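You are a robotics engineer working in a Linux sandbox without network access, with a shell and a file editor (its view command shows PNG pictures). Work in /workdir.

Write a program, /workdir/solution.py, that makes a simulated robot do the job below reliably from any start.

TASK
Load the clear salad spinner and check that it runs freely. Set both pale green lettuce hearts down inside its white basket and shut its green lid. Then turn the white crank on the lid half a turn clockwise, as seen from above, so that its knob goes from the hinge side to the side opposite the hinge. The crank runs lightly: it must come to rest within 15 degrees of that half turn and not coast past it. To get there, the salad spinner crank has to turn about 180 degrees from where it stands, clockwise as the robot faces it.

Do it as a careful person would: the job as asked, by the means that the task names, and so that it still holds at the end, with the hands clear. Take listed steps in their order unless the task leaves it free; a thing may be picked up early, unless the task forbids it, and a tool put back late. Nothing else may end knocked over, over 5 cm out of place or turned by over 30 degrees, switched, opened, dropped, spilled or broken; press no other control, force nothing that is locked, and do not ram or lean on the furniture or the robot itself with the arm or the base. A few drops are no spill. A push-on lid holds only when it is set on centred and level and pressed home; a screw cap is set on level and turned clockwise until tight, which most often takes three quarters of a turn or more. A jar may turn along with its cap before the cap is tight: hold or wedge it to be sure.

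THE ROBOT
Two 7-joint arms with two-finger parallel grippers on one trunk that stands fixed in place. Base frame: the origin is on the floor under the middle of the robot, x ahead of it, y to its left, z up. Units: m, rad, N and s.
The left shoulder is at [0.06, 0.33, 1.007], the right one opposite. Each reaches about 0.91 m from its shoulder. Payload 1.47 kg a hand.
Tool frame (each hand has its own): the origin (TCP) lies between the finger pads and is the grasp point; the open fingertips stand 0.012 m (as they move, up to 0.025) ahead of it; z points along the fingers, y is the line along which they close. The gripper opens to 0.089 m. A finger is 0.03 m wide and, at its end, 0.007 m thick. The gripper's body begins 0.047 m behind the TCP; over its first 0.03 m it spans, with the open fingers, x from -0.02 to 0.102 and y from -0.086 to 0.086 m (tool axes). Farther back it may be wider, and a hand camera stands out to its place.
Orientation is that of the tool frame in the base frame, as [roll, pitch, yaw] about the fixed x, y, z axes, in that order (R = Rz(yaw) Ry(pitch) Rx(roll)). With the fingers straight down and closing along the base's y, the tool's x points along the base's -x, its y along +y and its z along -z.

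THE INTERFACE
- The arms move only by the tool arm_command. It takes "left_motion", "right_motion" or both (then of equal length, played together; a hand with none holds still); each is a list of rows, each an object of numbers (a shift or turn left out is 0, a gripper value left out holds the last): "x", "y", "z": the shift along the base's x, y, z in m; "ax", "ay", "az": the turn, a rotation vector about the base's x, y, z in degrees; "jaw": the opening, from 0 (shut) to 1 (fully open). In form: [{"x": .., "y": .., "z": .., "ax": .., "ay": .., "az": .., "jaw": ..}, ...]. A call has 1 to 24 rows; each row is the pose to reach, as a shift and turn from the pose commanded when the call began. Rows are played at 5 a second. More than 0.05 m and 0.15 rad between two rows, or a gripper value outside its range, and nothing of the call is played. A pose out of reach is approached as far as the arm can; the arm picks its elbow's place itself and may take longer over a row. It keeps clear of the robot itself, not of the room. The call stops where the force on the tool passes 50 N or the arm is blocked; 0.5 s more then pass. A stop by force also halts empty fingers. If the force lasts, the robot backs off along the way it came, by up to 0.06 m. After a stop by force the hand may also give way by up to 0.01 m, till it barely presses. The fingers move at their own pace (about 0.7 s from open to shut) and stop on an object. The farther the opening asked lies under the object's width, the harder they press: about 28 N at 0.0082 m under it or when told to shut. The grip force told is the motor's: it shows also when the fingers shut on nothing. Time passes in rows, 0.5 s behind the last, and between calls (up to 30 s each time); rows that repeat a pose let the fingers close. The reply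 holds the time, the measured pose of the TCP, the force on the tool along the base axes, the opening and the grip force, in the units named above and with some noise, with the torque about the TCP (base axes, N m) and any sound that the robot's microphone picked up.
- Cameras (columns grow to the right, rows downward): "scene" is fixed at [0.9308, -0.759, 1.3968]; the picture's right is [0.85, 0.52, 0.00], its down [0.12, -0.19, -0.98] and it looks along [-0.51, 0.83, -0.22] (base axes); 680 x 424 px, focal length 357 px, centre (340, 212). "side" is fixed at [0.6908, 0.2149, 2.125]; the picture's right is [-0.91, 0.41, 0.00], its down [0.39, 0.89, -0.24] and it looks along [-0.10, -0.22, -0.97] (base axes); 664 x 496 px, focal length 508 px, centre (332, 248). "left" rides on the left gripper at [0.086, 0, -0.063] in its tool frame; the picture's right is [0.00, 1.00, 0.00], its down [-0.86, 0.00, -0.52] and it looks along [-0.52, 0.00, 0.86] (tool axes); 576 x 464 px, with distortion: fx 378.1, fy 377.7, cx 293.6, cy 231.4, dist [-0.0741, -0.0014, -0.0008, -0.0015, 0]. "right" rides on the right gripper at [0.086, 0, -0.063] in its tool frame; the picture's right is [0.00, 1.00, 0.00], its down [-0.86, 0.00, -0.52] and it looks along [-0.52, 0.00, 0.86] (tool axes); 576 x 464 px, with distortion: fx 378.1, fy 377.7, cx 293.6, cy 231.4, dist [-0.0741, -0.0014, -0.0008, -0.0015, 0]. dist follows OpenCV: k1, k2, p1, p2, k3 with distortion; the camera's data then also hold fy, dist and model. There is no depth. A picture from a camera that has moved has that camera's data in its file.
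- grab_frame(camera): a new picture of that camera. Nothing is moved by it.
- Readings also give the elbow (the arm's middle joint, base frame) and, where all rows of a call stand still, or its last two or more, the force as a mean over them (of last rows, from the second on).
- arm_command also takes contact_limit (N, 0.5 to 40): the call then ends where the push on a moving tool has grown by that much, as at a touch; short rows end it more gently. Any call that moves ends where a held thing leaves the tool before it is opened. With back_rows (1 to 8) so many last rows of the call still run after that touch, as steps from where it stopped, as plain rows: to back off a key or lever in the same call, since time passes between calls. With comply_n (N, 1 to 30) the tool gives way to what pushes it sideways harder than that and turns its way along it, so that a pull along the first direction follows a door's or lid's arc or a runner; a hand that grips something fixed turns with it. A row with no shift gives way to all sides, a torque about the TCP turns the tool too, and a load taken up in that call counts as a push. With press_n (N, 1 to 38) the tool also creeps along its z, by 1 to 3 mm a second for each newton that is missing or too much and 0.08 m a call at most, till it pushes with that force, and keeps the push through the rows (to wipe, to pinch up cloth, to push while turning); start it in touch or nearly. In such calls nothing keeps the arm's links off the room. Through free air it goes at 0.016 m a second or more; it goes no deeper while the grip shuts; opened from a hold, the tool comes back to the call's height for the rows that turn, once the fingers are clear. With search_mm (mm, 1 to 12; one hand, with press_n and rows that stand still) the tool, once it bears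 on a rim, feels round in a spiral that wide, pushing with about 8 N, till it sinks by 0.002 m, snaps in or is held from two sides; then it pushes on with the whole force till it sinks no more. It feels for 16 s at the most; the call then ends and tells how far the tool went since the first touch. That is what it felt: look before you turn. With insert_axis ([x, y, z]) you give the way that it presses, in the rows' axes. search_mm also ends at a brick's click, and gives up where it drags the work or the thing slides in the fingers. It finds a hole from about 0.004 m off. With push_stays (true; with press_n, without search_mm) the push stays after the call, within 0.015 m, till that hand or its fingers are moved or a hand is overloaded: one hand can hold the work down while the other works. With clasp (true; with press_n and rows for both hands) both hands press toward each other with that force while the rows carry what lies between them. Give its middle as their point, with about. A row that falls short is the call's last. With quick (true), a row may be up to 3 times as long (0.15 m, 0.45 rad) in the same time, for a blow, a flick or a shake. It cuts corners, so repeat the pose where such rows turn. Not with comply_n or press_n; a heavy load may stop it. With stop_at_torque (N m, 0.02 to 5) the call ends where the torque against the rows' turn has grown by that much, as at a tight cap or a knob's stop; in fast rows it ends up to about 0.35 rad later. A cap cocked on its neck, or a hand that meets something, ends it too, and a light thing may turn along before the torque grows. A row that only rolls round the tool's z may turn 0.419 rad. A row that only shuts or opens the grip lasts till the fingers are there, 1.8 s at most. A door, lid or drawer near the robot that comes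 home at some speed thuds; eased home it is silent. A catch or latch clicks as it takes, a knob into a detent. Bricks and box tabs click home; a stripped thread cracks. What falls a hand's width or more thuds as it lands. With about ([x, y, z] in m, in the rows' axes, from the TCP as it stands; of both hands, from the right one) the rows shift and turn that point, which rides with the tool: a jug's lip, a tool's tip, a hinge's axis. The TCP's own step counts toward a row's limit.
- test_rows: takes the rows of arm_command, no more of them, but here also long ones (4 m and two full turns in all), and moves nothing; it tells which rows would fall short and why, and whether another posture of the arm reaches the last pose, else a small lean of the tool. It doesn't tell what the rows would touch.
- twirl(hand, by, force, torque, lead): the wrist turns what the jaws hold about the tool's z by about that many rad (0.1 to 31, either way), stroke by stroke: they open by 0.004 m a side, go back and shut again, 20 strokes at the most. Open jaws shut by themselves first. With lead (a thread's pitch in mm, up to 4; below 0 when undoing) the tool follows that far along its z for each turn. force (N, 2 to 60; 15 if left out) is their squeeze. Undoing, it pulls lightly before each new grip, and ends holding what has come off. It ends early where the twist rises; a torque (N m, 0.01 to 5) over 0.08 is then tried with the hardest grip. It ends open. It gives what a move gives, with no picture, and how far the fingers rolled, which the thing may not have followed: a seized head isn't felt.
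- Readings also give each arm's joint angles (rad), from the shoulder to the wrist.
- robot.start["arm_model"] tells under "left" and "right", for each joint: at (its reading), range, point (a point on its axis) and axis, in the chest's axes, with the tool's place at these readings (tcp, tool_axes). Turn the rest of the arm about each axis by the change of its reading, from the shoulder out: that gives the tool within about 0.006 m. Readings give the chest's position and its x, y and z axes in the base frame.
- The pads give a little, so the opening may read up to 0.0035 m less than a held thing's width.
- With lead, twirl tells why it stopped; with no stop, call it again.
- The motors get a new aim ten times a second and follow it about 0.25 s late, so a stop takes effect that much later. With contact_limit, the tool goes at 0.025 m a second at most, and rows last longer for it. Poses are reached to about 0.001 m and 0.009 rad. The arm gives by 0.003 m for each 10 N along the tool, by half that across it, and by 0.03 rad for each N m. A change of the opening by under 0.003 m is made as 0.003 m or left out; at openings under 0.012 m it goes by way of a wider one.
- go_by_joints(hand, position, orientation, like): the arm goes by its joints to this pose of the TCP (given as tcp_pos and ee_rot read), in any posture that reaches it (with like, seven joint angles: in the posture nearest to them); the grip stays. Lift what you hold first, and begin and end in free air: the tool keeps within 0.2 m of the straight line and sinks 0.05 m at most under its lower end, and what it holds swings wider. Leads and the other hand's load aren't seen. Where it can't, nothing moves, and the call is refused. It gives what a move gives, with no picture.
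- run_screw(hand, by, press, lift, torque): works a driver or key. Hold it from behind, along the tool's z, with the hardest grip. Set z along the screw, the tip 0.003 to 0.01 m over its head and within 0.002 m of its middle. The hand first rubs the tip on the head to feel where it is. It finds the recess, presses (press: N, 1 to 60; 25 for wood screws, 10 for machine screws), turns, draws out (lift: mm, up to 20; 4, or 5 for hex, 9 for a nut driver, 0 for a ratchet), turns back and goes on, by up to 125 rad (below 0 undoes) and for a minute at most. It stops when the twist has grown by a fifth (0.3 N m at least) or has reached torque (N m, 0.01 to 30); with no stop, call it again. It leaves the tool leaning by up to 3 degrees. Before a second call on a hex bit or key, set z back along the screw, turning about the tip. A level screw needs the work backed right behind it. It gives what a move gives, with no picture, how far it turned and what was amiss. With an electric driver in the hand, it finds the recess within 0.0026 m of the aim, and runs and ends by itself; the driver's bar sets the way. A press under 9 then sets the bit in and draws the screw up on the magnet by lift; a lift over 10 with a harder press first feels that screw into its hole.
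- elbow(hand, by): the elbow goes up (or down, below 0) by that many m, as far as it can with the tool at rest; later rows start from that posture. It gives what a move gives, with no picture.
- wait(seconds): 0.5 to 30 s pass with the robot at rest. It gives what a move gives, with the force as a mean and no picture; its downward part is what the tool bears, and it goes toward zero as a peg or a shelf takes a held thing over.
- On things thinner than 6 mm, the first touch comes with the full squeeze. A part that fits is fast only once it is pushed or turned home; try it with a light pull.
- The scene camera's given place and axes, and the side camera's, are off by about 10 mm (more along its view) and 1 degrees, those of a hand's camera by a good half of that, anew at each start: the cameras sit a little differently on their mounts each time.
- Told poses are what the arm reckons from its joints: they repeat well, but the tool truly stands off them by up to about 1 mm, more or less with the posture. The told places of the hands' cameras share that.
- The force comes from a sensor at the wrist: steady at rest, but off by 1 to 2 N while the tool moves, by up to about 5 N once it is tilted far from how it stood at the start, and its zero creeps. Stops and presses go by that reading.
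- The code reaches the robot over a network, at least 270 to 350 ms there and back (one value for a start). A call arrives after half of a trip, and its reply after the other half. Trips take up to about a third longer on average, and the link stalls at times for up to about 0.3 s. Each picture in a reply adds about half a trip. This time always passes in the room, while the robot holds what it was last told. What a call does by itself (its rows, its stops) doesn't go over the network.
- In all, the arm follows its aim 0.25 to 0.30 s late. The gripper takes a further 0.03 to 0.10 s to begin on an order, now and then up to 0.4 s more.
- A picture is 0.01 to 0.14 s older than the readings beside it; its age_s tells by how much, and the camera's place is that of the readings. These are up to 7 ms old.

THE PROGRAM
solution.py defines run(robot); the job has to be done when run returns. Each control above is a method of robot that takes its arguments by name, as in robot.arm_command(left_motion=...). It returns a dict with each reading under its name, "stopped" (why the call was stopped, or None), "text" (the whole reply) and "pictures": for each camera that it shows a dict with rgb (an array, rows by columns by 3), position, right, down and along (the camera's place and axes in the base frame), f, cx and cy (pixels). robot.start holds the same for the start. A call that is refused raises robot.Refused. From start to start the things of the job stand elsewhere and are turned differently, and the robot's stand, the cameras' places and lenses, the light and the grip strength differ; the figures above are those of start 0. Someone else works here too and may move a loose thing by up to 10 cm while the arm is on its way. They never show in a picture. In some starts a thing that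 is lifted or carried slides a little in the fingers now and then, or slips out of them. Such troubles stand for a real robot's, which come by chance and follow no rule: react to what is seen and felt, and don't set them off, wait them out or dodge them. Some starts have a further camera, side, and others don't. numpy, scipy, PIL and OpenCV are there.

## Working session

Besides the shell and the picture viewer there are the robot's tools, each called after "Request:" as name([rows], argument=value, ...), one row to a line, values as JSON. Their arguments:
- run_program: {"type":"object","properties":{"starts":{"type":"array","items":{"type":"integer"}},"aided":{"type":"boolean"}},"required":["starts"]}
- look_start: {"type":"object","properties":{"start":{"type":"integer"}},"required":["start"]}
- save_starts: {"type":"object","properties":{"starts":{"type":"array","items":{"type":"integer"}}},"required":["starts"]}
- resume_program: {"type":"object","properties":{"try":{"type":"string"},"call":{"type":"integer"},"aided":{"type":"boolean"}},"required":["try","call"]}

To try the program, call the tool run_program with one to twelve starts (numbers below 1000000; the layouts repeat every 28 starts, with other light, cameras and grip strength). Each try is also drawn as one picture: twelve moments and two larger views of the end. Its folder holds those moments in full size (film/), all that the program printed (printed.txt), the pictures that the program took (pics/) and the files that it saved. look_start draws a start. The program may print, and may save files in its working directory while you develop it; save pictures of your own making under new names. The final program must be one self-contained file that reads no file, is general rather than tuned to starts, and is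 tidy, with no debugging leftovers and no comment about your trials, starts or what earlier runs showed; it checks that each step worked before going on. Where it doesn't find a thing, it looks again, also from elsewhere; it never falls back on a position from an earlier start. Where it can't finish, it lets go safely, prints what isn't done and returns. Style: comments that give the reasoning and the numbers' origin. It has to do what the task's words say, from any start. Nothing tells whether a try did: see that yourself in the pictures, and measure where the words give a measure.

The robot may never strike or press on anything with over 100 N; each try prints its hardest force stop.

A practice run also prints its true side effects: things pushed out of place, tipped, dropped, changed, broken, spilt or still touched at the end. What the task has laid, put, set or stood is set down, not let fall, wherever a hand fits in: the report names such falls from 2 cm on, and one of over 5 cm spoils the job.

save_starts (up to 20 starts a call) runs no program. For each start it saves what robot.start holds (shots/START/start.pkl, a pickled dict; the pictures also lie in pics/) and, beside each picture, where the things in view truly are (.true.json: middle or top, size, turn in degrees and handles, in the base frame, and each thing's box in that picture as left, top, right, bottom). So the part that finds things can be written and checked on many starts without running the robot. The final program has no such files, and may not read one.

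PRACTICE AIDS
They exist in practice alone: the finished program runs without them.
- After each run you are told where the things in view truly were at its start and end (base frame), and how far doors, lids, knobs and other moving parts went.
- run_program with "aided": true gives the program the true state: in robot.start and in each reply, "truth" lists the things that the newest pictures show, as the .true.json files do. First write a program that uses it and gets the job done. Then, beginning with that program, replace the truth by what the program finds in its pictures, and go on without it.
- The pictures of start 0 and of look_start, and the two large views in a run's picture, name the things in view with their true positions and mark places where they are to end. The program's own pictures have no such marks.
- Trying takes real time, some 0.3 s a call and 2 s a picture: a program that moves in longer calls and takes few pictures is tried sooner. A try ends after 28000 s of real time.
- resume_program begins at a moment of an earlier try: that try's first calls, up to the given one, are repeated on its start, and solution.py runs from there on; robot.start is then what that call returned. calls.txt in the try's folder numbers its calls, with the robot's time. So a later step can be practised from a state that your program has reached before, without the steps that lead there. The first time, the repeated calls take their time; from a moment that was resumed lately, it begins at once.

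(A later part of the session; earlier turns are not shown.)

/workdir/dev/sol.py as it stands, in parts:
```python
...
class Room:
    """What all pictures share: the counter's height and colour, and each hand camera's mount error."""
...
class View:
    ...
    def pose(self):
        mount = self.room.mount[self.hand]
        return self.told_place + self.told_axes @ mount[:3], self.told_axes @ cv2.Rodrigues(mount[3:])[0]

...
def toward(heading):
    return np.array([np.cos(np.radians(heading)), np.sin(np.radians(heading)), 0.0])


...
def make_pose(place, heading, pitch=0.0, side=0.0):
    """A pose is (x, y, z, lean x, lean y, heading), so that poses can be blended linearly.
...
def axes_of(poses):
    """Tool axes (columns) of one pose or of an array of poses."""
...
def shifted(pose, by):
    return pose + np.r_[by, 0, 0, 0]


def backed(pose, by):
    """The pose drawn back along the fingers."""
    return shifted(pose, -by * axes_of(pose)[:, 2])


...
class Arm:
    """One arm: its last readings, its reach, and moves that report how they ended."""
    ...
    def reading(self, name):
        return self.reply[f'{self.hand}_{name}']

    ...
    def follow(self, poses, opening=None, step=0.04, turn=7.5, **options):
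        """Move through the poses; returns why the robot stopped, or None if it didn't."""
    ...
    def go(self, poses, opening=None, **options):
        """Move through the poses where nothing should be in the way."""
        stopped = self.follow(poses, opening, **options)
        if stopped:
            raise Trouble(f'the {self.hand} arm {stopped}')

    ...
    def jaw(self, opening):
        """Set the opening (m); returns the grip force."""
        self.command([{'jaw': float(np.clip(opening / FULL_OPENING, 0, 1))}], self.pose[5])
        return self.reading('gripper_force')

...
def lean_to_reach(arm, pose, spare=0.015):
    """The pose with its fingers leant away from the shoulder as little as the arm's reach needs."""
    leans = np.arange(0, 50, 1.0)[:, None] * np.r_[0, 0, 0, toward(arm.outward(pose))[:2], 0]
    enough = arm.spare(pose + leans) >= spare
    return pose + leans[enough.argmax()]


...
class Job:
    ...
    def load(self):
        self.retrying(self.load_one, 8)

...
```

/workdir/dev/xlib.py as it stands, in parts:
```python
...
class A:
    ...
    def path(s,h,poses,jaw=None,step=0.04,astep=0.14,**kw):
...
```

```bash
cd /workdir; grep -v "test every\| look " runs/016_start2/log.txt | cut -c1-220 | sed -n 10,75p
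```

```text
14 arm R 13  t 38.3 p [0.4501, -0.3598, 1.3602] F [3.7, 1.0, -0.1] w 0.0888 0.0 q [0.3, -0.7, -0.2, 1.9, -0.1, 1.1, -0.0]
16 arm R 10  t 42.0 p [0.4208, -0.2201, 1.3595] F [4.8, 0.7, -0.8] w 0.0888 0.1 q [0.6, -0.9, -0.3, 2.1, 0.2, 0.8, -0.4]
18 arm R 11  t 46.0 p [0.3295, -0.3305, 1.3604] F [3.5, 0.7, -0.4] w 0.0888 0.1 q [0.1, -0.9, -0.0, 1.9, -0.1, 1.4, 0.1]
   # survey [ 0.6488  0.0471  0.1159 90.083 ] [array([ 0.6583, -0.3091,  0.933 ]), array([0.5754, 0.3453, 0.933 ])] 0.9110020419562922
20 arm R 10  t 50.3 p [0.542, -0.0167, 1.2786] F [6.3, 1.8, -0.2] w 0.0888 0.1 q [-0.7, -0.7, 1.1, 2.3, -0.1, -0.3, 0.7]
   # track [ 0.6468  0.0531 -1.7935 90.5925]
23 arm R 10  t 54.9 p [0.6168, -0.3096, 1.1047] F [2.6, 0.6, 0.3] w 0.0888 0.1 q [0.1, -0.1, -0.1, 2.0, -0.0, 0.7, 0.0]
   # heart [ 0.6573 -0.3086  0.9327] 0.002775021412724885 True 0.0011247916667780629
   # grasp right [ 0.656  -0.3099  0.9402  9.9939  0.349   2.    ] [ 0.643  -0.3104  1.0141  9.9939  0.349   2.    ] 0.0581181113832662 10 0
27 arm R 3  t 59.4 p [0.6432, -0.3108, 1.0141] F [0.7, 0.1, -0.1] w 0.058 0.1 q [0.1, 0.2, -0.1, 1.7, 0.0, 1.1, -0.0]
   # still 1.0 0.9731543624161074
29 arm R 8 {'contact_limit': 2.5} t 63.8 p [0.6562, -0.31, 0.9403] F [0.6, 0.0, 0.2] w 0.058 0.1 q [0.1, 0.3, -0.1, 1.8, 0.0, 0.9, -0.0]
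   # still 1.0 0.7986577181208053
31 arm R 1  t 66.0 p [0.6561, -0.3099, 0.9406] F [0.8, -0.1, 0.3] w 0.0549 0.1 q [0.1, 0.3, -0.1, 1.8, 0.0, 0.9, -0.0]
32 arm R 1  t 67.1 p [0.6561, -0.3099, 0.9406] F [0.8, -0.1, 0.2] w 0.052 0.0 q [0.1, 0.3, -0.1, 1.8, 0.0, 0.9, -0.0]
33 arm R 1  t 68.8 p [0.6561, -0.3099, 0.9406] F [0.7, 0.0, 0.3] w 0.0488 0.0 q [0.1, 0.3, -0.1, 1.8, 0.0, 0.9, -0.0]
34 arm R 1  t 70.5 p [0.6561, -0.3098, 0.9406] F [0.8, 0.1, 0.3] w 0.046 0.1 q [0.1, 0.3, -0.1, 1.8, 0.0, 0.9, -0.0]
35 arm R 1  t 71.6 p [0.6561, -0.3098, 0.9407] F [0.9, 0.2, 0.3] w 0.0439 1.5 q [0.1, 0.3, -0.1, 1.8, 0.0, 0.9, -0.0]
36 arm R 1  t 72.8 p [0.6561, -0.3098, 0.9407] F [0.9, 0.0, 0.5] w 0.0439 1.9 q [0.1, 0.3, -0.1, 1.8, 0.0, 0.9, -0.0]
37 arm R 1  t 74.2 p [0.6561, -0.3098, 0.9408] F [0.7, 0.1, 0.4] w 0.0432 5.5 q [0.1, 0.3, -0.1, 1.8, 0.0, 0.9, -0.0]
38 arm R 5  t 76.0 p [0.6429, -0.3103, 1.0131] F [0.7, -0.1, -0.6] w 0.0432 5.1 q [0.1, 0.2, -0.1, 1.7, 0.0, 1.1, -0.0]
   # shaft [  0.6313   0.0736   1.0999  10.2142  12.2212 -11.8428] [  0.6313   0.0736   0.9599   1.2314   5.8723 -11.8428]
41 arm R 17  t 82.4 p [0.6315, 0.0737, 1.1009] F [1.3, -0.2, -0.7] w 0.0432 5.0 q [0.6, 0.7, 0.1, 0.7, 0.0, 1.5, 0.8]
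42 arm R 17 {'contact_limit': 2} t 89.4 p [0.6309, 0.0735, 0.9589] F [0.4, -0.2, 0.1] w 0.0432 5.5 q [0.6, 0.9, 0.1, 0.8, 0.0, 1.4, 0.8] stopped in row 17 (right hand): the force on the tool changed by as much as was ask
   # landed -0.0009678776072699069
43 arm R 1  t 90.7 p [0.6309, 0.0735, 0.9589] F [0.4, -0.4, 0.2] w 0.0528 0.0 q [0.6, 0.9, 0.1, 0.8, 0.0, 1.4, 0.8]
44 arm R 10  t 93.7 p [0.6311, 0.0733, 1.0997] F [1.2, -0.3, -0.1] w 0.0528 0.0 q [0.5, 0.7, 0.1, 0.7, 0.0, 1.4, 0.8]
46 arm R 9  t 96.9 p [0.6122, 0.0308, 1.1282] F [2.5, 0.0, -0.7] w 0.0888 0.1 q [0.4, 0.2, 0.2, 1.5, -0.1, 0.9, 0.0]
   # inside [(array([0.6324, 0.0742, 0.9487]), np.float64(0.0028548194520223663))]
49 arm R 13  t 101.9 p [0.33, -0.3303, 1.3603] F [4.0, 0.5, -0.1] w 0.0888 0.1 q [0.2, -0.9, -0.0, 1.9, -0.1, 1.4, 0.1]
51 arm L 9  t 105.2 p [0.5419, 0.1202, 1.2776] F [0.3, 0.0, -0.1] w 0.0888 0.0 q [-0.6, -0.6, 0.7, 2.4, -0.5, -0.5, 0.8]
   # track [ 0.6489  0.0462  0.4575 90.9456]
54 arm L 11  t 109.8 p [0.5342, 0.3439, 1.1046] F [0.2, 0.1, -0.2] w 0.0888 0.0 q [0.7, -0.5, -0.6, 2.2, -0.5, 0.8, 0.4]
   # heart [0.5774 0.3458 0.9326] 0.0025935502745534737 True 0.002118148275976468
   # grasp left [ 0.5785  0.3444  0.9394  1.3917  9.9027 82.    ] [ 0.5767  0.3315  1.0132  1.3917  9.9027 82.    ] 0.06254320006732034 10 0
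58 arm L 15  t 116.5 p [0.576, 0.3315, 1.0135] F [-0.1, 0.0, -0.3] w 0.0628 0.1 q [0.6, 0.1, -0.6, 1.8, -0.1, 1.2, 1.5]
   # still 1.0 0.9484126984126984
60 arm L 8 {'contact_limit': 2.5} t 120.9 p [0.5787, 0.3437, 0.939] F [0.1, 0.0, -0.1] w 0.0628 0.0 q [0.6, 0.2, -0.6, 1.9, -0.1, 1.0, 1.5]
   # still 1.0 0.8095238095238095
62 arm L 1  t 123.2 p [0.5787, 0.3438, 0.9393] F [0.1, 0.1, -0.1] w 0.0601 0.1 q [0.6, 0.2, -0.6, 1.9, -0.1, 1.0, 1.5]
63 arm L 1  t 124.8 p [0.5787, 0.3438, 0.9393] F [-0.1, 0.1, -0.1] w 0.0568 0.0 q [0.6, 0.2, -0.6, 1.9, -0.1, 1.0, 1.5]
64 arm L 1  t 126.5 p [0.5786, 0.3438, 0.9393] F [0.0, 0.0, -0.1] w 0.054 0.0 q [0.6, 0.2, -0.6, 1.9, -0.1, 1.0, 1.5]
65 arm L 1  t 127.6 p [0.5787, 0.3438, 0.9393] F [0.1, 0.0, 0.0] w 0.0508 0.0 q [0.6, 0.2, -0.6, 1.9, -0.1, 1.0, 1.5]
66 arm L 1  t 129.3 p [0.5787, 0.3438, 0.9394] F [0.2, 0.0, 0.2] w 0.0491 2.7 q [0.6, 0.2, -0.6, 1.9, -0.1, 1.0, 1.5]
67 arm L 1  t 130.5 p [0.5787, 0.3438, 0.9394] F [0.3, 0.0, 0.3] w 0.0491 2.4 q [0.6, 0.2, -0.6, 1.9, -0.1, 1.0, 1.5]
68 arm L 1  t 131.8 p [0.5787, 0.3438, 0.9395] F [0.0, 0.0, 0.1] w 0.0491 5.3 q [0.6, 0.2, -0.6, 1.9, -0.1, 1.0, 1.5]
69 arm L 5  t 133.8 p [0.5771, 0.3311, 1.0128] F [0.0, 0.1, -0.6] w 0.0491 5.8 q [0.6, 0.1, -0.6, 1.8, -0.1, 1.2, 1.5]
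70 test left hand would fall short: row 20, 21, 22, 23, 24 (row 20: the arm is stretched; short by 0.014 m and 3.456 rad; another posture of the arm reaches the last pose)
   # shaft [  0.6544   0.0105   1.0985   6.5996 -18.8798 -70.7326] [  0.6544   0.0105   0.9585   6.5996 -18.8798 -70.7326]
73 arm L 13  t 139.5 p [0.6152, 0.1716, 1.0982] F [0.0, 0.0, -0.9] w 0.0491 5.1 q [0.6, 0.3, -0.4, 1.3, 0.2, 1.5, 0.3]
74 arm L 13  t 142.3 p [0.6419, 0.0652, 1.0991] F [0.0, 0.0, 0.0] w 0.046 0.1 q [0.5, 0.5, -0.2, 1.1, 0.3, 1.4, -0.5] stopped in row 9 (left hand): the held thing left the tool; the commanded pose is now the measured one
75 arm L 1  t 143.6 p [0.6419, 0.0651, 1.0989] F [0.0, 0.2, -0.1] w 0.056 0.0 q [0.5, 0.5, -0.2, 1.1, 0.3, 1.4, -0.5]
76 arm L 4  t 145.5 p [0.6475, 0.0703, 1.1745] F [0.2, -0.3, 0.2] w 0.056 0.0 q [0.5, 0.5, -0.2, 0.9, 0.3, 1.5, -0.5]
78 arm L 12  t 149.3 p [0.3303, 0.3298, 1.3586] F [0.4, -0.1, -0.6] w 0.056 0.1 q [0.4, -0.9, -0.1, 1.9, -0.3, 1.4, 0.2]
80 arm L 12  t 154.0 p [0.6115, 0.0646, 1.1297] F [0.0, 0.2, -0.1] w 0.0888 0.0 q [0.6, 0.1, -0.1, 1.7, 0.0, 0.8, -0.0]
   # inside [(array([0.6285, 0.0774, 0.9485]), np.float64(0.0028876265429165753)), (array([ 0.6933, -0.0067,  0.9485]), np.float64(0.0018996359549088126))]
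83 arm L 10  t 158.3 p [0.5416, 0.1085, 1.2761] F [-0.2, -0.1, -0.3] w 0.0888 0.1 q [-0.8, -0.7, 0.8, 2.4, -0.7, -0.6, 1.2]
   # track [ 0.6479  0.0472  0.0005 91.1908]
86 arm L 6  t 163.2 p [0.6677, 0.0473, 1.3549] F [0.0, 0.3, -0.3] w 0.08 0.0 q [-0.3, 0.2, 1.1, 1.3, -1.2, 0.9, 1.1]
   # track [ 0.6499  0.0465 -0.137  89.7952]
88 arm L 2  t 165.5 p [0.728, 0.0465, 1.3321] F [0.0, 0.1, -0.5] w 0.08 0.1 q [-0.2, 0.5, 1.0, 1.2, -1.3, 0.9, 1.0]
89 arm L 6 {'contact_limit': 4} t 168.6 p [0.7747, 0.0465, 1.3142] F [0.2, 0.3, 0.0] w 0.08 0.1 q [-0.0, 0.6, 0.9, 0.9, -1.4, 0.9, 1.0]
90 arm L 1  t 170.2 p [0.775, 0.047, 1.3149] F [0.0, 2.2, -0.2] w 0.056 18.6 q [-0.0, 0.6, 0.9, 0.9, -1.4, 0.9, 1.0]
91 arm L 10  t 173.1 p [0.6389, 0.0466, 1.2774] F [0.4, 1.9, -0.1] w 0.056 18.4 q [-0.3, -0.0, 0.8, 1.8, -1.8, 0.6, 1.9]
92 arm L 1  t 174.4 p [0.639, 0.046, 1.278] F [-0.1, 0.3, -0.2] w 0.0757 0.1 q [-0.3, -0.0, 0.8, 1.8, -1.8, 0.6, 1.9]
93 arm L 5  t 176.4 p [0.5494, 0.047, 1.2788] F [0.1, 0.3, -0.3] w 0.0757 0.0 q [-0.3, -0.4, 0.8, 2.1, -1.6, 0.4, 1.9]
```

View /workdir/runs/016_start2/film.png

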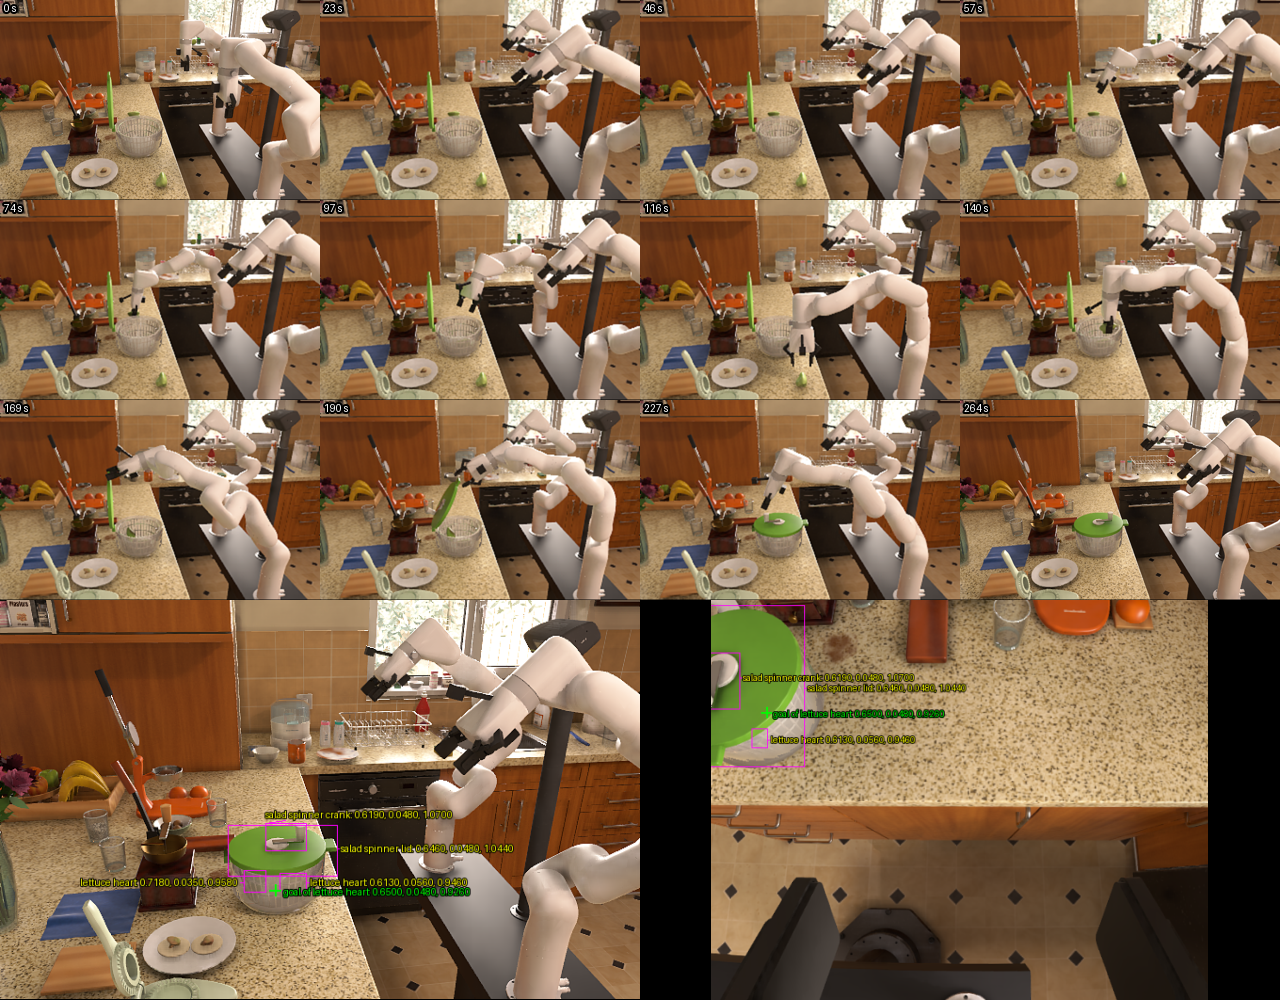

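```bash
cd /workdir; sed -n 70,78p runs/016_start2/calls.txt | cut -c1-300; ls runs/016_start2/pics | tr '\n' ' '; cat runs/016_start2/printed.txt
```

```text
70 135.1 s test_rows
71 135.5 s test_rows
72 136.0 s test_rows
73 139.5 s arm_command
74 142.3 s arm_command
75 143.6 s arm_command
76 145.5 s arm_command
77 146.0 s test_rows
78 149.3 s arm_command
000_left.json 000_left.png 000_right.json 000_right.png 000_scene.json 000_scene.png 000_side.json 000_side.png 008_left.json 008_left.png 011_left.json 011_left.png 013_left.json 013_left.png 017_right.json 017_right.png 020_right.json 020_right.png 022_right.json 022_right.png 027_right.json 027_right.png 031_right.json 031_right.png 036_right.json 036_right.png 039_right.json 039_right.png 061_right.json 061_right.png 067_left.json 067_left.png 071_left.json 071_left.png 076_left.json 076_left.png 078_left.json 078_left.png 102_left.json 102_left.png 106_left.json 106_left.png 109_left.json 109_left.png 120_left.json 120_left.png 123_left.json 123_left.png 134_left.json 134_left.png 143_left.json 143_left.png 160_left.json 160_left.png Trying again: the left arm stopped in row 9 (left hand): the held thing left the tool; the commanded pose is now the measured one
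Done: both hearts are in the basket, the lid is shut and the crank has made half a turn.
```

```bash
cd /workdir; cat > solution.py <<'E'
import sys; sys.path.insert(0,'/workdir/dev')
import numpy as np
np.set_printoptions(precision=4,suppress=True,linewidth=250)
import sol
def run(robot):
    robot.start.setdefault('chest position',[0,0,1.007])
    room=sol.Room(); arm=sol.Arm(robot,room,'left')
    goal=np.array([0.6544,0.0105,1.0985,6.5996,-18.8798,-70.7326])
    start=arm.pose.copy(); print(start)
    def show():
        r=robot.grab_frame(camera='left')
        hs=[t for t in r['truth'] if 'lettuce' in t['name']]
        c=min((np.array(t['middle']) for t in hs),key=lambda c:np.linalg.norm(c-arm.pose[:3]))
        print(r.get('time'),arm.pose, (c-arm.pose[:3])@sol.axes_of(arm.pose), arm.reading('width'),arm.reading('gripper_force'))
    show()
    for p in np.linspace(start,goal,7)[1:]:
        st=arm.follow([np.r_[p[:2],1.0985,p[3:]]],step=0.025)
        show()
        if st: print(st); break
E
```

```text
(no output)
```

Request:
resume_program(try="016_start2", call=69, aided=true)

```text
start 2: the program crashed; ended at 134 s after 1 calls; force stops 0; side effects: lettuce heart is still touched; picture: runs/017_start2/film.png
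truly, at the start (base frame, m): lettuce heart middle [0.579, 0.345, 0.932], turned -90.0 degrees; salad spinner basket inside top [0.65, 0.05, 0.926], turned -90.0 degrees; lettuce heart middle [0.657, -0.306, 0.93], turned 2.0 degrees; salad spinner lid middle [0.782, 0.05, 1.172], turned to 90.0 degrees (shut 0.0, open 100.0); salad spinner crank middle [0.808, 0.05, 1.137], turned to -90.0 degrees (shut 0.0, open 360.0)
truly, at the end (base frame, m): lettuce heart middle [0.577, 0.333, 1.005], turned -90.0 degrees; salad spinner basket inside top [0.65, 0.05, 0.926], turned -90.0 degrees; lettuce heart middle [0.632, 0.077, 0.946], turned -9.0 degrees; salad spinner lid middle [0.783, 0.05, 1.172], turned to 90.0 degrees (shut 0.0, open 100.0); salad spinner crank middle [0.808, 0.05, 1.137], turned to -90.0 degrees (shut 0.0, open 360.0); filled dumpling wrapper middle [0.825, 0.25, 0.931], turned -90.0 degrees; peninsula top drawer middle [0.703, 0.234, 0.769], slid to 0.0 (shut 0.0, open 0.408); salad spinner basket middle [0.65, 0.05, 0.958], turned to 0.1 degrees (shut 0.0, open 360.0); salad spinner middle [0.656, 0.05, 0.975], turned -90.0 degrees; blue-sprig dumpling plate middle [0.86, 0.25, 0.919], turned -4.0 degrees; dumpling press middle [0.858, 0.42, 0.935], turned -90.0 degrees; filled dumpling wrapper middle [0.895, 0.25, 0.931], turned -90.0 degrees; dumpling press lever middle [0.961, 0.42, 1.023], turned to 105.0 degrees (shut 0.0, open 105.0); peninsula third drawer middle [0.702, 0.234, 0.604], slid to 0.0 (shut 0.0, open 0.408)
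truly, parts that move: salad spinner lid turns from 0 (shut) to 100 (open) degrees: 90 at the start, 90 to 90 on the way, 90 at the end; salad spinner crank turns from 0 (shut) to 360 (open) degrees: -90 at the start, -90 to -90 on the way, -90 at the end; salad spinner basket turns from 0 (shut) to 360 (open) degrees: -0 at the start, -0 to 0.1 on the way, 0.1 at the end; coffee mill crank turns from 0 (shut) to 360 (open) degrees: 0 at the start, 0 to 0 on the way, 0 at the end; nutcracker lever turns from 0 (shut) to 105 (open) degrees: 105 at the start, 105 to 105 on the way, 105 at the end; coffee mill drawer slides from 0 (shut) to 75 (open) mm: 0 at the start, 0 to 0 on the way, 0 at the end; peninsula top drawer slides from 0 (shut) to 408 (open) mm: 0 at the start, 0 to 0 on the way, 0 at the end; peninsula third drawer slides from 0 (shut) to 408 (open) mm: 0 at the start, 0 to 0 on the way, 0 at the end
[ 0.5772  0.331   1.0126  1.3843  9.989  81.5972]
Traceback (most recent call last):
  File "solution.py", line 15, in run
    show()
    ~~~~^^
  File "solution.py", line 13, in show
    c=min((np.array(t['middle']) for t in hs),key=lambda c:np.linalg.norm(c-arm.pose[:3]))
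  File "solution.py", line 13, in <genexpr>
    c=min((np.array(t['middle']) for t in hs),key=lambda c:np.linalg.norm(c-arm.pose[:3]))
                    ~^^^^^^^^^^
KeyError: 'middle'
```

```bash
cd /workdir; python - <<'E'
import pickle
L=pickle.load(open('runs/016_start2/log.pkl','rb'))
for t in L[-1]['truth']:
    print(t)
E
```

```text
{'name': 'lettuce heart', 'centre': [0.718, 0.035, 0.958], 'size': [0.085, 0.05, 0.046], 'yaw': -29.0, 'tilt': 100, 'foot_top_z': [0.907, 1.009]}
{'name': 'salad spinner basket inside', 'top': [0.65, 0.048, 0.926], 'size': [0.15, 0.15], 'yaw': -48.0}
{'name': 'lettuce heart', 'centre': [0.613, 0.056, 0.946], 'size': [0.085, 0.05, 0.046], 'yaw': 41.0, 'tilt': 19, 'foot_top_z': [0.911, 0.982]}
{'name': 'salad spinner lid', 'centre': [0.646, 0.048, 1.044], 'handles': [[0.512, 0.05, 1.044]], 'moves': 'turns', 'axis': [0.01, 1.0, 0.0], 'pivot': [0.778, 0.047, 1.04], 'now': -0.0, 'shut_open': [0.0, 100.0]}
{'name': 'salad spinner crank', 'centre': [0.619, 0.048, 1.07], 'handles': [[0.59, 0.047, 1.089]], 'moves': 'turns', 'axis': [0.0, 0.0, -1.0], 'pivot': [0.65, 0.048, 1.055], 'now': 88.6, 'shut_open': [0.0, 360.0]}
{'name': 'salad spinner basket', 'centre': [0.65, 0.048, 0.958], 'moves': 'turns', 'axis': [0.0, 0.0, -1.0], 'pivot': [0.65, 0.048, 0.92], 'now': 677.6, 'shut_open': [0.0, 360.0]}
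{'name': 'salad spinner', 'centre': [0.656, 0.048, 0.975], 'size': [0.244, 0.256, 0.13], 'yaw': -91.0, 'tilt': 0, 'foot_top_z': [0.91, 1.04]}
{'name': 'coffee mill crank', 'centre': [0.93, -0.049, 1.1], 'handles': [[0.93, -0.065, 1.112]], 'moves': 'turns', 'axis': [0.0, 0.0, -1.0], 'pivot': [0.93, 0.02, 1.079], 'now': 0.0, 'shut_open': [0.0, 360.0]}
{'name': 'filled dumpling wrapper', 'centre': [0.825, 0.25, 0.931], 'size': [0.07, 0.07, 0.022], 'yaw': -90.0, 'tilt': 3, 'foot_top_z': [0.918, 0.944]}
{'name': 'hand coffee mill', 'centre': [0.93, 0.02, 0.994], 'size': [0.14, 0.14, 0.168], 'yaw': -90.0, 'tilt': 0, 'foot_top_z': [0.91, 1.078]}
```

```bash
cd /workdir; python - <<'E'
s=open('solution.py').read()
s=s.replace("c=min((np.array(t['middle']) for t in hs),key=lambda c:np.linalg.norm(c-arm.pose[:3]))","t=min(hs,key=lambda t:np.linalg.norm(t['centre']-arm.pose[:3])); c=np.array(t['centre'])")
s=s.replace("arm.reading('gripper_force'))","arm.reading('gripper_force'),t['yaw'],t['tilt'])")
open('solution.py','w').write(s)
E
```

```text
(no output)
```

Request:
resume_program(try="016_start2", call=69, aided=true)

```text
start 2: the program ran to its end; ended at 149 s after 13 calls; force stops 0; side effects: lettuce heart is still touched; picture: runs/018_start2/film.png
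truly, at the start (base frame, m): lettuce heart middle [0.579, 0.345, 0.932], turned -90.0 degrees; salad spinner basket inside top [0.65, 0.05, 0.926], turned -90.0 degrees; lettuce heart middle [0.657, -0.306, 0.93], turned 2.0 degrees; salad spinner lid middle [0.782, 0.05, 1.172], turned to 90.0 degrees (shut 0.0, open 100.0); salad spinner crank middle [0.808, 0.05, 1.137], turned to -90.0 degrees (shut 0.0, open 360.0)
truly, at the end (base frame, m): lettuce heart middle [0.655, 0.01, 1.091], turned 117.0 degrees; salad spinner basket inside top [0.65, 0.05, 0.926], turned -90.0 degrees; lettuce heart middle [0.632, 0.077, 0.946], turned -9.0 degrees; salad spinner lid middle [0.783, 0.05, 1.172], turned to 90.0 degrees (shut 0.0, open 100.0); salad spinner crank middle [0.808, 0.05, 1.137], turned to -90.0 degrees (shut 0.0, open 360.0); salad spinner basket middle [0.65, 0.05, 0.958], turned to 0.1 degrees (shut 0.0, open 360.0); salad spinner middle [0.656, 0.05, 0.975], turned -90.0 degrees; coffee mill crank middle [0.93, -0.049, 1.1], turned to 0.0 degrees (shut 0.0, open 360.0); coffee mill drawer middle [0.911, 0.02, 0.938], slid to 0.0 (shut 0.0, open 0.075); hand coffee mill middle [0.93, 0.02, 0.994], turned -90.0 degrees; bean glass middle [0.93, -0.106, 0.953], turned -90.0 degrees; filled dumpling wrapper middle [0.825, 0.25, 0.931], turned -90.0 degrees; blue-sprig dumpling plate middle [0.86, 0.25, 0.919], turned -4.0 degrees; filled dumpling wrapper middle [0.895, 0.25, 0.931], turned -90.0 degrees; peninsula top drawer middle [0.703, 0.234, 0.769], slid to 0.0 (shut 0.0, open 0.408); lever nutcracker middle [0.898, -0.25, 0.945], turned -90.0 degrees
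truly, parts that move: salad spinner lid turns from 0 (shut) to 100 (open) degrees: 90 at the start, 90 to 90 on the way, 90 at the end; salad spinner crank turns from 0 (shut) to 360 (open) degrees: -90 at the start, -90 to -90 on the way, -90 at the end; peninsula top drawer slides from 0 (shut) to 408 (open) mm: 0 at the start, 0 to 0 on the way, 0 at the end; salad spinner basket turns from 0 (shut) to 360 (open) degrees: 0.1 at the start, 0.1 to 0.1 on the way, 0.1 at the end; dumpling press lever turns from 0 (shut) to 105 (open) degrees: 105 at the start, 105 to 105 on the way, 105 at the end; peninsula third drawer slides from 0 (shut) to 408 (open) mm: 0 at the start, 0 to 0 on the way, 0 at the end; coffee mill drawer slides from 0 (shut) to 75 (open) mm: 0 at the start, 0 to 0 on the way, 0 at the end; coffee mill crank turns from 0 (shut) to 360 (open) degrees: 0 at the start, 0 to 0 on the way, 0 at the end
[ 0.5772  0.331   1.0126  1.3843  9.989  81.5972]
None [ 0.5772  0.331   1.0126  1.3843  9.989  81.5972] [ 0.0006 -0.0005  0.0078] 0.0491 5.8 -90.0 7
None [ 0.5896  0.2781  1.0986  2.2093  5.3432 56.3774] [-0.0003 -0.0008  0.0076] 0.0491 5.4 -115.0 8
None [ 0.6029  0.2247  1.0995  3.2614  0.5715 30.7933] [-0.0011 -0.0009  0.0084] 0.0491 5.8 -141.0 12
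None [ 0.6163  0.1705  1.0983  4.0652 -4.6538  5.3422] [-0.0008 -0.0012  0.0082] 0.0491 5.6 -167.0 14
None [  0.6289   0.1171   1.0985   4.7309  -9.0234 -19.9343] [-0.001  -0.001   0.0084] 0.0491 5.6 167.0 14
None [  0.6411   0.0637   1.0976   5.6214 -14.0999 -45.036 ] [-0.0014 -0.0002  0.0075] 0.0491 6.0 142.0 13
None [  0.6548   0.0118   1.0985   6.6231 -19.1103 -70.8217] [-0.      0.0007  0.008 ] 0.0491 5.8 117.0 11
```

```bash
cd /workdir; cat > solution.py <<'E'
import sys; sys.path.insert(0,'/workdir/dev')
import numpy as np
np.set_printoptions(precision=4,suppress=True,linewidth=250)
import sol
def run(robot):
    robot.start.setdefault('chest position',[0,0,1.007])
    room=sol.Room(); arm=sol.Arm(robot,room,'left')
    goal=np.array([0.6544,0.0105,1.0985,6.5996,-18.8798,-70.7326])
    start=arm.pose.copy(); print(start)
    def show():
        r=robot.grab_frame(camera='left')
        hs=[t for t in r['truth'] if 'lettuce' in t['name']]
        t=min(hs,key=lambda t:np.linalg.norm(t['centre']-arm.pose[:3])); c=np.array(t['centre'])
        print(arm.reply['time'],arm.pose, (c-arm.pose[:3])@sol.axes_of(arm.pose), arm.reading('width'),arm.reading('gripper_force'),t['yaw'],t['tilt'])
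    st=arm.follow([goal],step=0.025); print(st); show()
    for k in range(6):
        if st: break
        st=arm.follow([start if k%2==0 else goal],step=0.025); print(st); show()
E
```

```text
(no output)
```

Request:
resume_program(try="016_start2", call=73, aided=true)

```text
start 2: the program ran to its end; ended at 151 s after 6 calls; force stops 0; side effects: lettuce heart was dropped, not set down; picture: runs/019_start2/film.png
truly, at the start (base frame, m): lettuce heart middle [0.579, 0.345, 0.932], turned -90.0 degrees; salad spinner basket inside top [0.65, 0.05, 0.926], turned -90.0 degrees; lettuce heart middle [0.657, -0.306, 0.93], turned 2.0 degrees; salad spinner lid middle [0.782, 0.05, 1.172], turned to 90.0 degrees (shut 0.0, open 100.0); salad spinner crank middle [0.808, 0.05, 1.137], turned to -90.0 degrees (shut 0.0, open 360.0)
truly, at the end (base frame, m): lettuce heart middle [0.692, 0.081, 0.963], turned 138.0 degrees; salad spinner basket inside top [0.65, 0.05, 0.926], turned -87.0 degrees; lettuce heart middle [0.64, 0.1, 0.945], turned -27.0 degrees; salad spinner lid middle [0.783, 0.05, 1.172], turned to 90.0 degrees (shut 0.0, open 100.0); salad spinner crank middle [0.808, 0.05, 1.137], turned to -90.0 degrees (shut 0.0, open 360.0); salad spinner basket middle [0.65, 0.05, 0.958], turned to -3.4 degrees (shut 0.0, open 360.0); salad spinner middle [0.656, 0.05, 0.975], turned -90.0 degrees; filled dumpling wrapper middle [0.825, 0.25, 0.931], turned -90.0 degrees; coffee mill crank middle [0.93, -0.049, 1.1], turned to 0.0 degrees (shut 0.0, open 360.0); coffee mill drawer middle [0.911, 0.02, 0.938], slid to 0.0 (shut 0.0, open 0.075); hand coffee mill middle [0.93, 0.02, 0.994], turned -90.0 degrees; blue-sprig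 dumpling plate middle [0.86, 0.25, 0.919], turned -4.0 degrees; filled dumpling wrapper middle [0.895, 0.25, 0.931], turned -90.0 degrees; peninsula top drawer middle [0.703, 0.234, 0.769], slid to 0.0 (shut 0.0, open 0.408); bean glass middle [0.93, -0.106, 0.953], turned -90.0 degrees; dumpling press middle [0.858, 0.42, 0.935], turned -90.0 degrees
truly, parts that move: salad spinner lid turns from 0 (shut) to 100 (open) degrees: 90 at the start, 90 to 90 on the way, 90 at the end; salad spinner crank turns from 0 (shut) to 360 (open) degrees: -90 at the start, -90 to -90 on the way, -90 at the end; peninsula top drawer slides from 0 (shut) to 408 (open) mm: 0 at the start, 0 to 0 on the way, 0 at the end; salad spinner basket turns from 0 (shut) to 360 (open) degrees: 0.1 at the start, -3.4 to 0.1 on the way, -3.4 at the end; dumpling press lever turns from 0 (shut) to 105 (open) degrees: 105 at the start, 105 to 105 on the way, 105 at the end; peninsula third drawer slides from 0 (shut) to 408 (open) mm: 0 at the start, 0 to 0 on the way, 0 at the end; coffee mill drawer slides from 0 (shut) to 75 (open) mm: 0 at the start, 0 to 0 on the way, 0 at the end; coffee mill crank turns from 0 (shut) to 360 (open) degrees: 0 at the start, 0 to 0 on the way, 0 at the end
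[ 0.6155  0.1714  1.0982  4.0989 -4.2977  5.4653]
None
143.0 [  0.6543   0.0104   1.0994   6.7687 -18.8169 -70.7813] [-0.0014 -0.0002  0.0084] 0.0491 5.3 117.0 11
None
147.1 [ 0.6159  0.1716  1.0981  3.8553 -4.599   5.6404] [-0.0003 -0.0011  0.008 ] 0.0491 5.5 -167.0 14
stopped in row 8 (left hand): the held thing left the tool; the commanded pose is now the measured one
150.0 [  0.6379   0.0781   1.0968   5.7216 -12.817  -38.5312] [ 0.0112 -0.0512  0.1345] 0.046 0.1 138.0 52
```

```bash
cd /workdir; python - <<'E'
s=open('solution.py').read()
s=s.replace("    st=arm.follow([goal],step=0.025); print(st); show()\n","    print(arm.jaw(0.0445-0.0008)); show()\n    st=arm.follow([goal],step=0.025); print(st); show()\n")
s=s.replace("range(6)","range(16)")
open('solution.py','w').write(s)
E
```

```text
(no output)
```

Request:
resume_program(try="016_start2", call=73, aided=true)

```text
start 2: the program ran to its end; ended at 183 s after 22 calls; force stops 0; side effects: lettuce heart was dropped, not set down; picture: runs/020_start2/film.png
truly, at the start (base frame, m): lettuce heart middle [0.579, 0.345, 0.932], turned -90.0 degrees; salad spinner basket inside top [0.65, 0.05, 0.926], turned -90.0 degrees; lettuce heart middle [0.657, -0.306, 0.93], turned 2.0 degrees; salad spinner lid middle [0.782, 0.05, 1.172], turned to 90.0 degrees (shut 0.0, open 100.0); salad spinner crank middle [0.808, 0.05, 1.137], turned to -90.0 degrees (shut 0.0, open 360.0)
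truly, at the end (base frame, m): lettuce heart middle [0.695, 0.09, 0.946], turned 121.0 degrees; salad spinner basket inside top [0.65, 0.05, 0.926], turned -91.0 degrees; lettuce heart middle [0.628, 0.078, 0.946], turned -14.0 degrees; salad spinner lid middle [0.783, 0.05, 1.172], turned to 90.0 degrees (shut 0.0, open 100.0); salad spinner crank middle [0.808, 0.05, 1.137], turned to -90.0 degrees (shut 0.0, open 360.0); salad spinner basket middle [0.65, 0.05, 0.958], turned to 1.5 degrees (shut 0.0, open 360.0); salad spinner middle [0.656, 0.05, 0.975], turned -90.0 degrees; filled dumpling wrapper middle [0.825, 0.25, 0.931], turned -90.0 degrees; blue-sprig dumpling plate middle [0.86, 0.25, 0.919], turned -4.0 degrees; filled dumpling wrapper middle [0.895, 0.25, 0.931], turned -90.0 degrees; peninsula top drawer middle [0.703, 0.234, 0.769], slid to 0.0 (shut 0.0, open 0.408); coffee mill drawer middle [0.911, 0.02, 0.938], slid to 0.0 (shut 0.0, open 0.075); hand coffee mill middle [0.93, 0.02, 0.994], turned -90.0 degrees; coffee mill crank middle [0.93, -0.049, 1.1], turned to 0.0 degrees (shut 0.0, open 360.0); dumpling press middle [0.858, 0.42, 0.935], turned -90.0 degrees; dumpling press lever middle [0.961, 0.42, 1.023], turned to 105.0 degrees (shut 0.0, open 105.0)
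truly, parts that move: salad spinner lid turns from 0 (shut) to 100 (open) degrees: 90 at the start, 90 to 90 on the way, 90 at the end; salad spinner crank turns from 0 (shut) to 360 (open) degrees: -90 at the start, -90 to -90 on the way, -90 at the end; peninsula top drawer slides from 0 (shut) to 408 (open) mm: 0 at the start, 0 to 0 on the way, 0 at the end; salad spinner basket turns from 0 (shut) to 360 (open) degrees: 0.1 at the start, 0.1 to 3.4 on the way, 1.5 at the end; dumpling press lever turns from 0 (shut) to 105 (open) degrees: 105 at the start, 105 to 105 on the way, 105 at the end; peninsula third drawer slides from 0 (shut) to 408 (open) mm: 0 at the start, 0 to 0 on the way, 0 at the end; coffee mill drawer slides from 0 (shut) to 75 (open) mm: 0 at the start, 0 to 0 on the way, 0 at the end; coffee mill crank turns from 0 (shut) to 360 (open) degrees: 0 at the start, 0 to 0 on the way, 0 at the end
[ 0.6155  0.1714  1.0982  4.0989 -4.2977  5.4653]
12.2
140.8 [ 0.6154  0.1716  1.0982  4.1142 -4.4077  5.5189] [-0.0009 -0.0011  0.0081] 0.0484 12.2 -167.0 14
None
144.9 [  0.655    0.0099   1.1001   6.9166 -18.7645 -70.6465] [-0.0023 -0.0006  0.0099] 0.0484 12.1 117.0 11
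None
149.0 [ 0.6149  0.1717  1.0976  3.9435 -4.4244  5.5261] [-0.0004 -0.001   0.0085] 0.0484 12.6 -167.0 14
None
153.2 [  0.6552   0.0108   1.0982   6.6512 -18.9791 -70.5944] [-0.0022 -0.0005  0.009 ] 0.0484 11.8 118.0 11
None
157.3 [ 0.6153  0.1714  1.0977  3.8342 -4.4316  5.5882] [-0.0008 -0.0003  0.0077] 0.0484 12.3 -167.0 14
None
161.5 [  0.6544   0.0099   1.0986   6.5999 -19.1185 -71.2024] [-0.002  -0.0003  0.0084] 0.0484 11.8 117.0 11
None
165.5 [ 0.6155  0.1714  1.0981  3.9468 -4.3594  5.6424] [-0.0009 -0.0013  0.008 ] 0.0484 12.5 -167.0 14
None
169.6 [  0.6547   0.0112   1.0989   7.0148 -19.398  -70.6655] [-0.002   0.0001  0.0088] 0.0484 12.3 118.0 11
None
173.7 [ 0.6149  0.171   1.0981  3.7655 -4.5703  5.3008] [-0.0004 -0.0007  0.0081] 0.0484 11.8 -168.0 14
None
177.8 [  0.6544   0.0104   1.0987   6.9198 -18.8839 -70.4373] [-0.0016 -0.0001  0.0087] 0.0484 12.7 118.0 11
stopped in row 13 (left hand): the held thing left the tool; the commanded pose is now the measured one
181.8 [ 0.6177  0.162   1.0989  4.1573 -5.2889  0.898 ] [-0.0022  0.0695  0.1603] 0.0424 0.0 -14.0 19
```

```bash
cd /workdir; tail -3 runs/020_start2/calls.txt; cat > solution.py <<'E'
import sys; sys.path.insert(0,'/workdir/dev')
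import numpy as np
np.set_printoptions(precision=4,suppress=True,linewidth=250)
import sol
def run(robot):
    robot.start.setdefault('chest position',[0,0,1.007])
    room=sol.Room(); arm=sol.Arm(robot,room,'left')
    def show():
        r=robot.grab_frame(camera='left')
        hs=[t for t in r['truth'] if 'lettuce' in t['name']]
        print(arm.reply['time'],arm.pose,arm.reading('width'),arm.reading('gripper_force'),arm.reading('ft_force'),[(t['centre'],t['yaw'],t['tilt']) for t in hs])
    arm.go([np.r_[0.64,0.1,1.13,arm.pose[3:]]])
    c=np.array([0.695,0.09,0.946]); h=-59
    arm.go([sol.make_pose([0.62,0.05,1.13],0,31)],0.089); show()
    n=sol.toward(31)
    p=sol.make_pose(c-0.003*n+[0,0,0.01],h,0,0); p[3:5]=14*n[:2]
    up=sol.backed(p,0.14)
    up=sol.shifted(p,0.14*sol.UP-0.015*n)
    arm.go([sol.lean_to_reach(arm,up,0.005)],0.058); show()
    print(arm.follow([p],contact_limit=3,step=0.01)); show()
    for o in (0.052,0.047,0.044): print(arm.jaw(o))
    arm.go([sol.shifted(arm.pose,0.03*sol.UP-0.02*n)],step=0.01); show()
    print(arm.follow([sol.shifted(arm.pose,-0.04*sol.UP)],contact_limit=2,step=0.01)); show()
    arm.jaw(0.058)
    arm.go([sol.lean_to_reach(arm,sol.shifted(arm.pose,0.15*sol.UP))],step=0.02); show()
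E
```

```text
93 178.1 s grab_frame
94 181.8 s arm_command
95 182.3 s grab_frame
```

Request:
resume_program(try="020_start2", call=94, aided=true)

```text
start 2: the program ran to its end; ended at 207 s after 17 calls; force stops 0; side effects: lettuce heart was dropped, not set down; picture: runs/021_start2/film.png
truly, at the start (base frame, m): lettuce heart middle [0.579, 0.345, 0.932], turned -90.0 degrees; salad spinner basket inside top [0.65, 0.05, 0.926], turned -90.0 degrees; lettuce heart middle [0.657, -0.306, 0.93], turned 2.0 degrees; salad spinner lid middle [0.782, 0.05, 1.172], turned to 90.0 degrees (shut 0.0, open 100.0); salad spinner crank middle [0.808, 0.05, 1.137], turned to -90.0 degrees (shut 0.0, open 360.0)
truly, at the end (base frame, m): lettuce heart middle [0.649, 0.037, 0.947], turned 168.0 degrees; salad spinner basket inside top [0.65, 0.05, 0.926], turned -91.0 degrees; lettuce heart middle [0.628, 0.085, 0.946], turned 6.0 degrees; salad spinner lid middle [0.783, 0.05, 1.172], turned to 90.0 degrees (shut 0.0, open 100.0); salad spinner crank middle [0.808, 0.05, 1.137], turned to -90.0 degrees (shut 0.0, open 360.0); salad spinner basket middle [0.65, 0.05, 0.958], turned to 0.9 degrees (shut 0.0, open 360.0); salad spinner middle [0.656, 0.05, 0.975], turned -90.0 degrees; coffee mill crank middle [0.93, -0.049, 1.1], turned to 0.0 degrees (shut 0.0, open 360.0); filled dumpling wrapper middle [0.825, 0.25, 0.931], turned -90.0 degrees; coffee mill drawer middle [0.911, 0.02, 0.938], slid to 0.0 (shut 0.0, open 0.075); hand coffee mill middle [0.93, 0.02, 0.994], turned -90.0 degrees; blue-sprig dumpling plate middle [0.86, 0.25, 0.919], turned -4.0 degrees; filled dumpling wrapper middle [0.895, 0.25, 0.931], turned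 -90.0 degrees; bean glass middle [0.93, -0.106, 0.953], turned -90.0 degrees; peninsula top drawer middle [0.703, 0.234, 0.769], slid to 0.0 (shut 0.0, open 0.408)
truly, parts that move: salad spinner lid turns from 0 (shut) to 100 (open) degrees: 90 at the start, 90 to 90 on the way, 90 at the end; salad spinner crank turns from 0 (shut) to 360 (open) degrees: -90 at the start, -90 to -90 on the way, -90 at the end; peninsula top drawer slides from 0 (shut) to 408 (open) mm: 0 at the start, 0 to 0 on the way, 0 at the end; salad spinner basket turns from 0 (shut) to 360 (open) degrees: 0.1 at the start, 0 to 0.9 on the way, 0.9 at the end; dumpling press lever turns from 0 (shut) to 105 (open) degrees: 105 at the start, 105 to 105 on the way, 105 at the end; peninsula third drawer slides from 0 (shut) to 408 (open) mm: 0 at the start, 0 to 0 on the way, 0 at the end; coffee mill drawer slides from 0 (shut) to 75 (open) mm: 0 at the start, 0 to 0 on the way, 0 at the end; coffee mill crank turns from 0 (shut) to 360 (open) degrees: 0 at the start, 0 to 0 on the way, 0 at the end
183.1 [ 0.621   0.0512  1.1295 31.2262 -0.0959 -0.0255] 0.0888 0.1 [-0.1, 0.3, -0.5] [([0.649, 0.037, 0.947], 169.0, 5), ([0.627, 0.085, 0.946], 7.0, 21)]
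187.2 [  0.6793   0.0796   1.0957  11.9886   7.4781 -58.7495] 0.058 0.1 [0.3, 0.3, -0.6] [([0.649, 0.037, 0.947], 169.0, 5), ([0.627, 0.085, 0.946], 7.0, 21)]
stopped in row 10 (left hand): the force on the tool changed by as much as was asked; the commanded pose now lies on the row's line, as far along as the tool got
192.4 [  0.6858   0.0843   1.01    12.0469   7.3822 -58.7353] 0.0576 0.0 [-1.5, -0.9, -0.7] [([0.649, 0.037, 0.947], 168.0, 5), ([0.628, 0.085, 0.946], 6.0, 21)]
0.1
0.0
0.1
198.5 [  0.6697   0.0748   1.0413  12.0768   7.3338 -59.2007] 0.0436 0.0 [0.1, 0.2, -0.2] [([0.649, 0.037, 0.947], 168.0, 5), ([0.628, 0.085, 0.946], 6.0, 21)]
None
201.6 [  0.6701   0.0751   1.0006  12.0768   7.3338 -59.2007] 0.0436 0.1 [0.2, 0.2, -0.2] [([0.649, 0.037, 0.947], 168.0, 5), ([0.628, 0.085, 0.946], 6.0, 21)]
206.0 [  0.6696   0.0749   1.1506  19.0022   4.101  -59.1048] 0.0576 0.1 [-0.2, 0.2, -0.2] [([0.649, 0.037, 0.947], 168.0, 5), ([0.628, 0.085, 0.946], 6.0, 21)]
```

```bash
cd /workdir; python - <<'E'
s=open('solution.py').read()
s=s.replace("c=np.array([0.695,0.09,0.946]); h=-59","c=np.array([0.651,0.036,0.947]); h=-11")
s=s.replace("p=sol.make_pose(c-0.003*n+[0,0,0.01],h,0,0); p[3:5]=14*n[:2]","p=sol.make_pose(c+[0,0,0.01],h,12,0); n=0*n")
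open('solution.py','w').write(s)
E
```

```text
(no output)
```

Request:
resume_program(try="020_start2", call=94, aided=true)

```text
start 2: the program ran to its end; ended at 207 s after 17 calls; force stops 0; side effects: lettuce heart was dropped, not set down; picture: runs/022_start2/film.png
truly, at the start (base frame, m): lettuce heart middle [0.579, 0.345, 0.932], turned -90.0 degrees; salad spinner basket inside top [0.65, 0.05, 0.926], turned -90.0 degrees; lettuce heart middle [0.657, -0.306, 0.93], turned 2.0 degrees; salad spinner lid middle [0.782, 0.05, 1.172], turned to 90.0 degrees (shut 0.0, open 100.0); salad spinner crank middle [0.808, 0.05, 1.137], turned to -90.0 degrees (shut 0.0, open 360.0)
truly, at the end (base frame, m): lettuce heart middle [0.652, 0.036, 0.948], turned 179.0 degrees; salad spinner basket inside top [0.65, 0.05, 0.926], turned -80.0 degrees; lettuce heart middle [0.621, 0.082, 0.946], turned 27.0 degrees; salad spinner lid middle [0.783, 0.05, 1.172], turned to 90.0 degrees (shut 0.0, open 100.0); salad spinner crank middle [0.808, 0.05, 1.137], turned to -90.0 degrees (shut 0.0, open 360.0); salad spinner basket middle [0.65, 0.05, 0.958], turned to -10.5 degrees (shut 0.0, open 360.0); salad spinner middle [0.656, 0.05, 0.975], turned -90.0 degrees; coffee mill crank middle [0.93, -0.049, 1.1], turned to 0.0 degrees (shut 0.0, open 360.0); coffee mill drawer middle [0.911, 0.02, 0.938], slid to 0.0 (shut 0.0, open 0.075); hand coffee mill middle [0.93, 0.02, 0.994], turned -90.0 degrees; filled dumpling wrapper middle [0.825, 0.25, 0.931], turned -90.0 degrees; bean glass middle [0.93, -0.106, 0.953], turned -90.0 degrees; blue-sprig dumpling plate middle [0.86, 0.25, 0.919], turned -4.0 degrees; filled dumpling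 wrapper middle [0.895, 0.25, 0.931], turned -90.0 degrees; peninsula top drawer middle [0.703, 0.234, 0.769], slid to 0.0 (shut 0.0, open 0.408); lever nutcracker middle [0.898, -0.25, 0.945], turned -90.0 degrees
truly, parts that move: salad spinner lid turns from 0 (shut) to 100 (open) degrees: 90 at the start, 90 to 90 on the way, 90 at the end; salad spinner crank turns from 0 (shut) to 360 (open) degrees: -90 at the start, -90 to -90 on the way, -90 at the end; salad spinner basket turns from 0 (shut) to 360 (open) degrees: 0.1 at the start, -17.4 to 0.1 on the way, -10.5 at the end; peninsula top drawer slides from 0 (shut) to 408 (open) mm: 0 at the start, 0 to 0 on the way, 0 at the end; coffee mill drawer slides from 0 (shut) to 75 (open) mm: 0 at the start, 0 to 0 on the way, 0 at the end; coffee mill crank turns from 0 (shut) to 360 (open) degrees: 0 at the start, 0 to 0 on the way, 0 at the end
183.1 [ 0.621   0.0512  1.1295 31.2262 -0.0959 -0.0255] 0.0888 0.1 [-0.1, 0.3, -0.5] [([0.649, 0.037, 0.947], 169.0, 5), ([0.627, 0.085, 0.946], 7.0, 21)]
185.7 [  0.6502   0.0349   1.0975  11.4391  -2.1064 -10.8769] 0.058 0.1 [0.2, 0.2, -0.4] [([0.649, 0.037, 0.947], 169.0, 5), ([0.627, 0.085, 0.946], 7.0, 21)]
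stopped in row 14 (left hand): the force on the tool changed by as much as was asked; the commanded pose now lies on the row's line, as far along as the tool got
192.5 [  0.6517   0.0358   0.9746  11.7275  -2.43   -10.7359] 0.058 0.1 [0.1, 0.3, -0.5] [([0.653, 0.037, 0.947], -173.0, 6), ([0.618, 0.077, 0.946], 26.0, 26)]
0.1
0.0
0.0
198.4 [  0.6507   0.0362   1.0058  11.8185  -2.5647 -10.7482] 0.0439 0.0 [0.0, 0.2, -0.3] [([0.653, 0.037, 0.947], -174.0, 6), ([0.618, 0.077, 0.946], 26.0, 26)]
stopped in row 5 (left hand): the force on the tool changed by as much as was asked; the commanded pose now lies on the row's line, as far along as the tool got
201.9 [  0.651    0.0365   0.9664  11.8185  -2.5647 -10.7482] 0.0439 0.0 [0.1, 0.2, -0.1] [([0.652, 0.036, 0.948], 179.0, 7), ([0.621, 0.081, 0.946], 19.0, 26)]
206.3 [  0.651    0.0359   1.1165  11.8134  -2.5884 -10.8628] 0.058 0.0 [0.1, 0.2, -0.5] [([0.652, 0.036, 0.948], 179.0, 7), ([0.621, 0.082, 0.946], 27.0, 26)]
```

```bash
cd /workdir; python - <<'E'
s=open('solution.py').read()
s=s.replace("0.005)],0.058)","0.005)],0.064)").replace("[0.651,0.036,0.947]","[0.649,0.034,0.947]").replace("contact_limit=3,step=0.01)); show()\n    for","contact_limit=7,step=0.01)); show()\n    for")
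open('solution.py','w').write(s)
E
```

```text
(no output)
```

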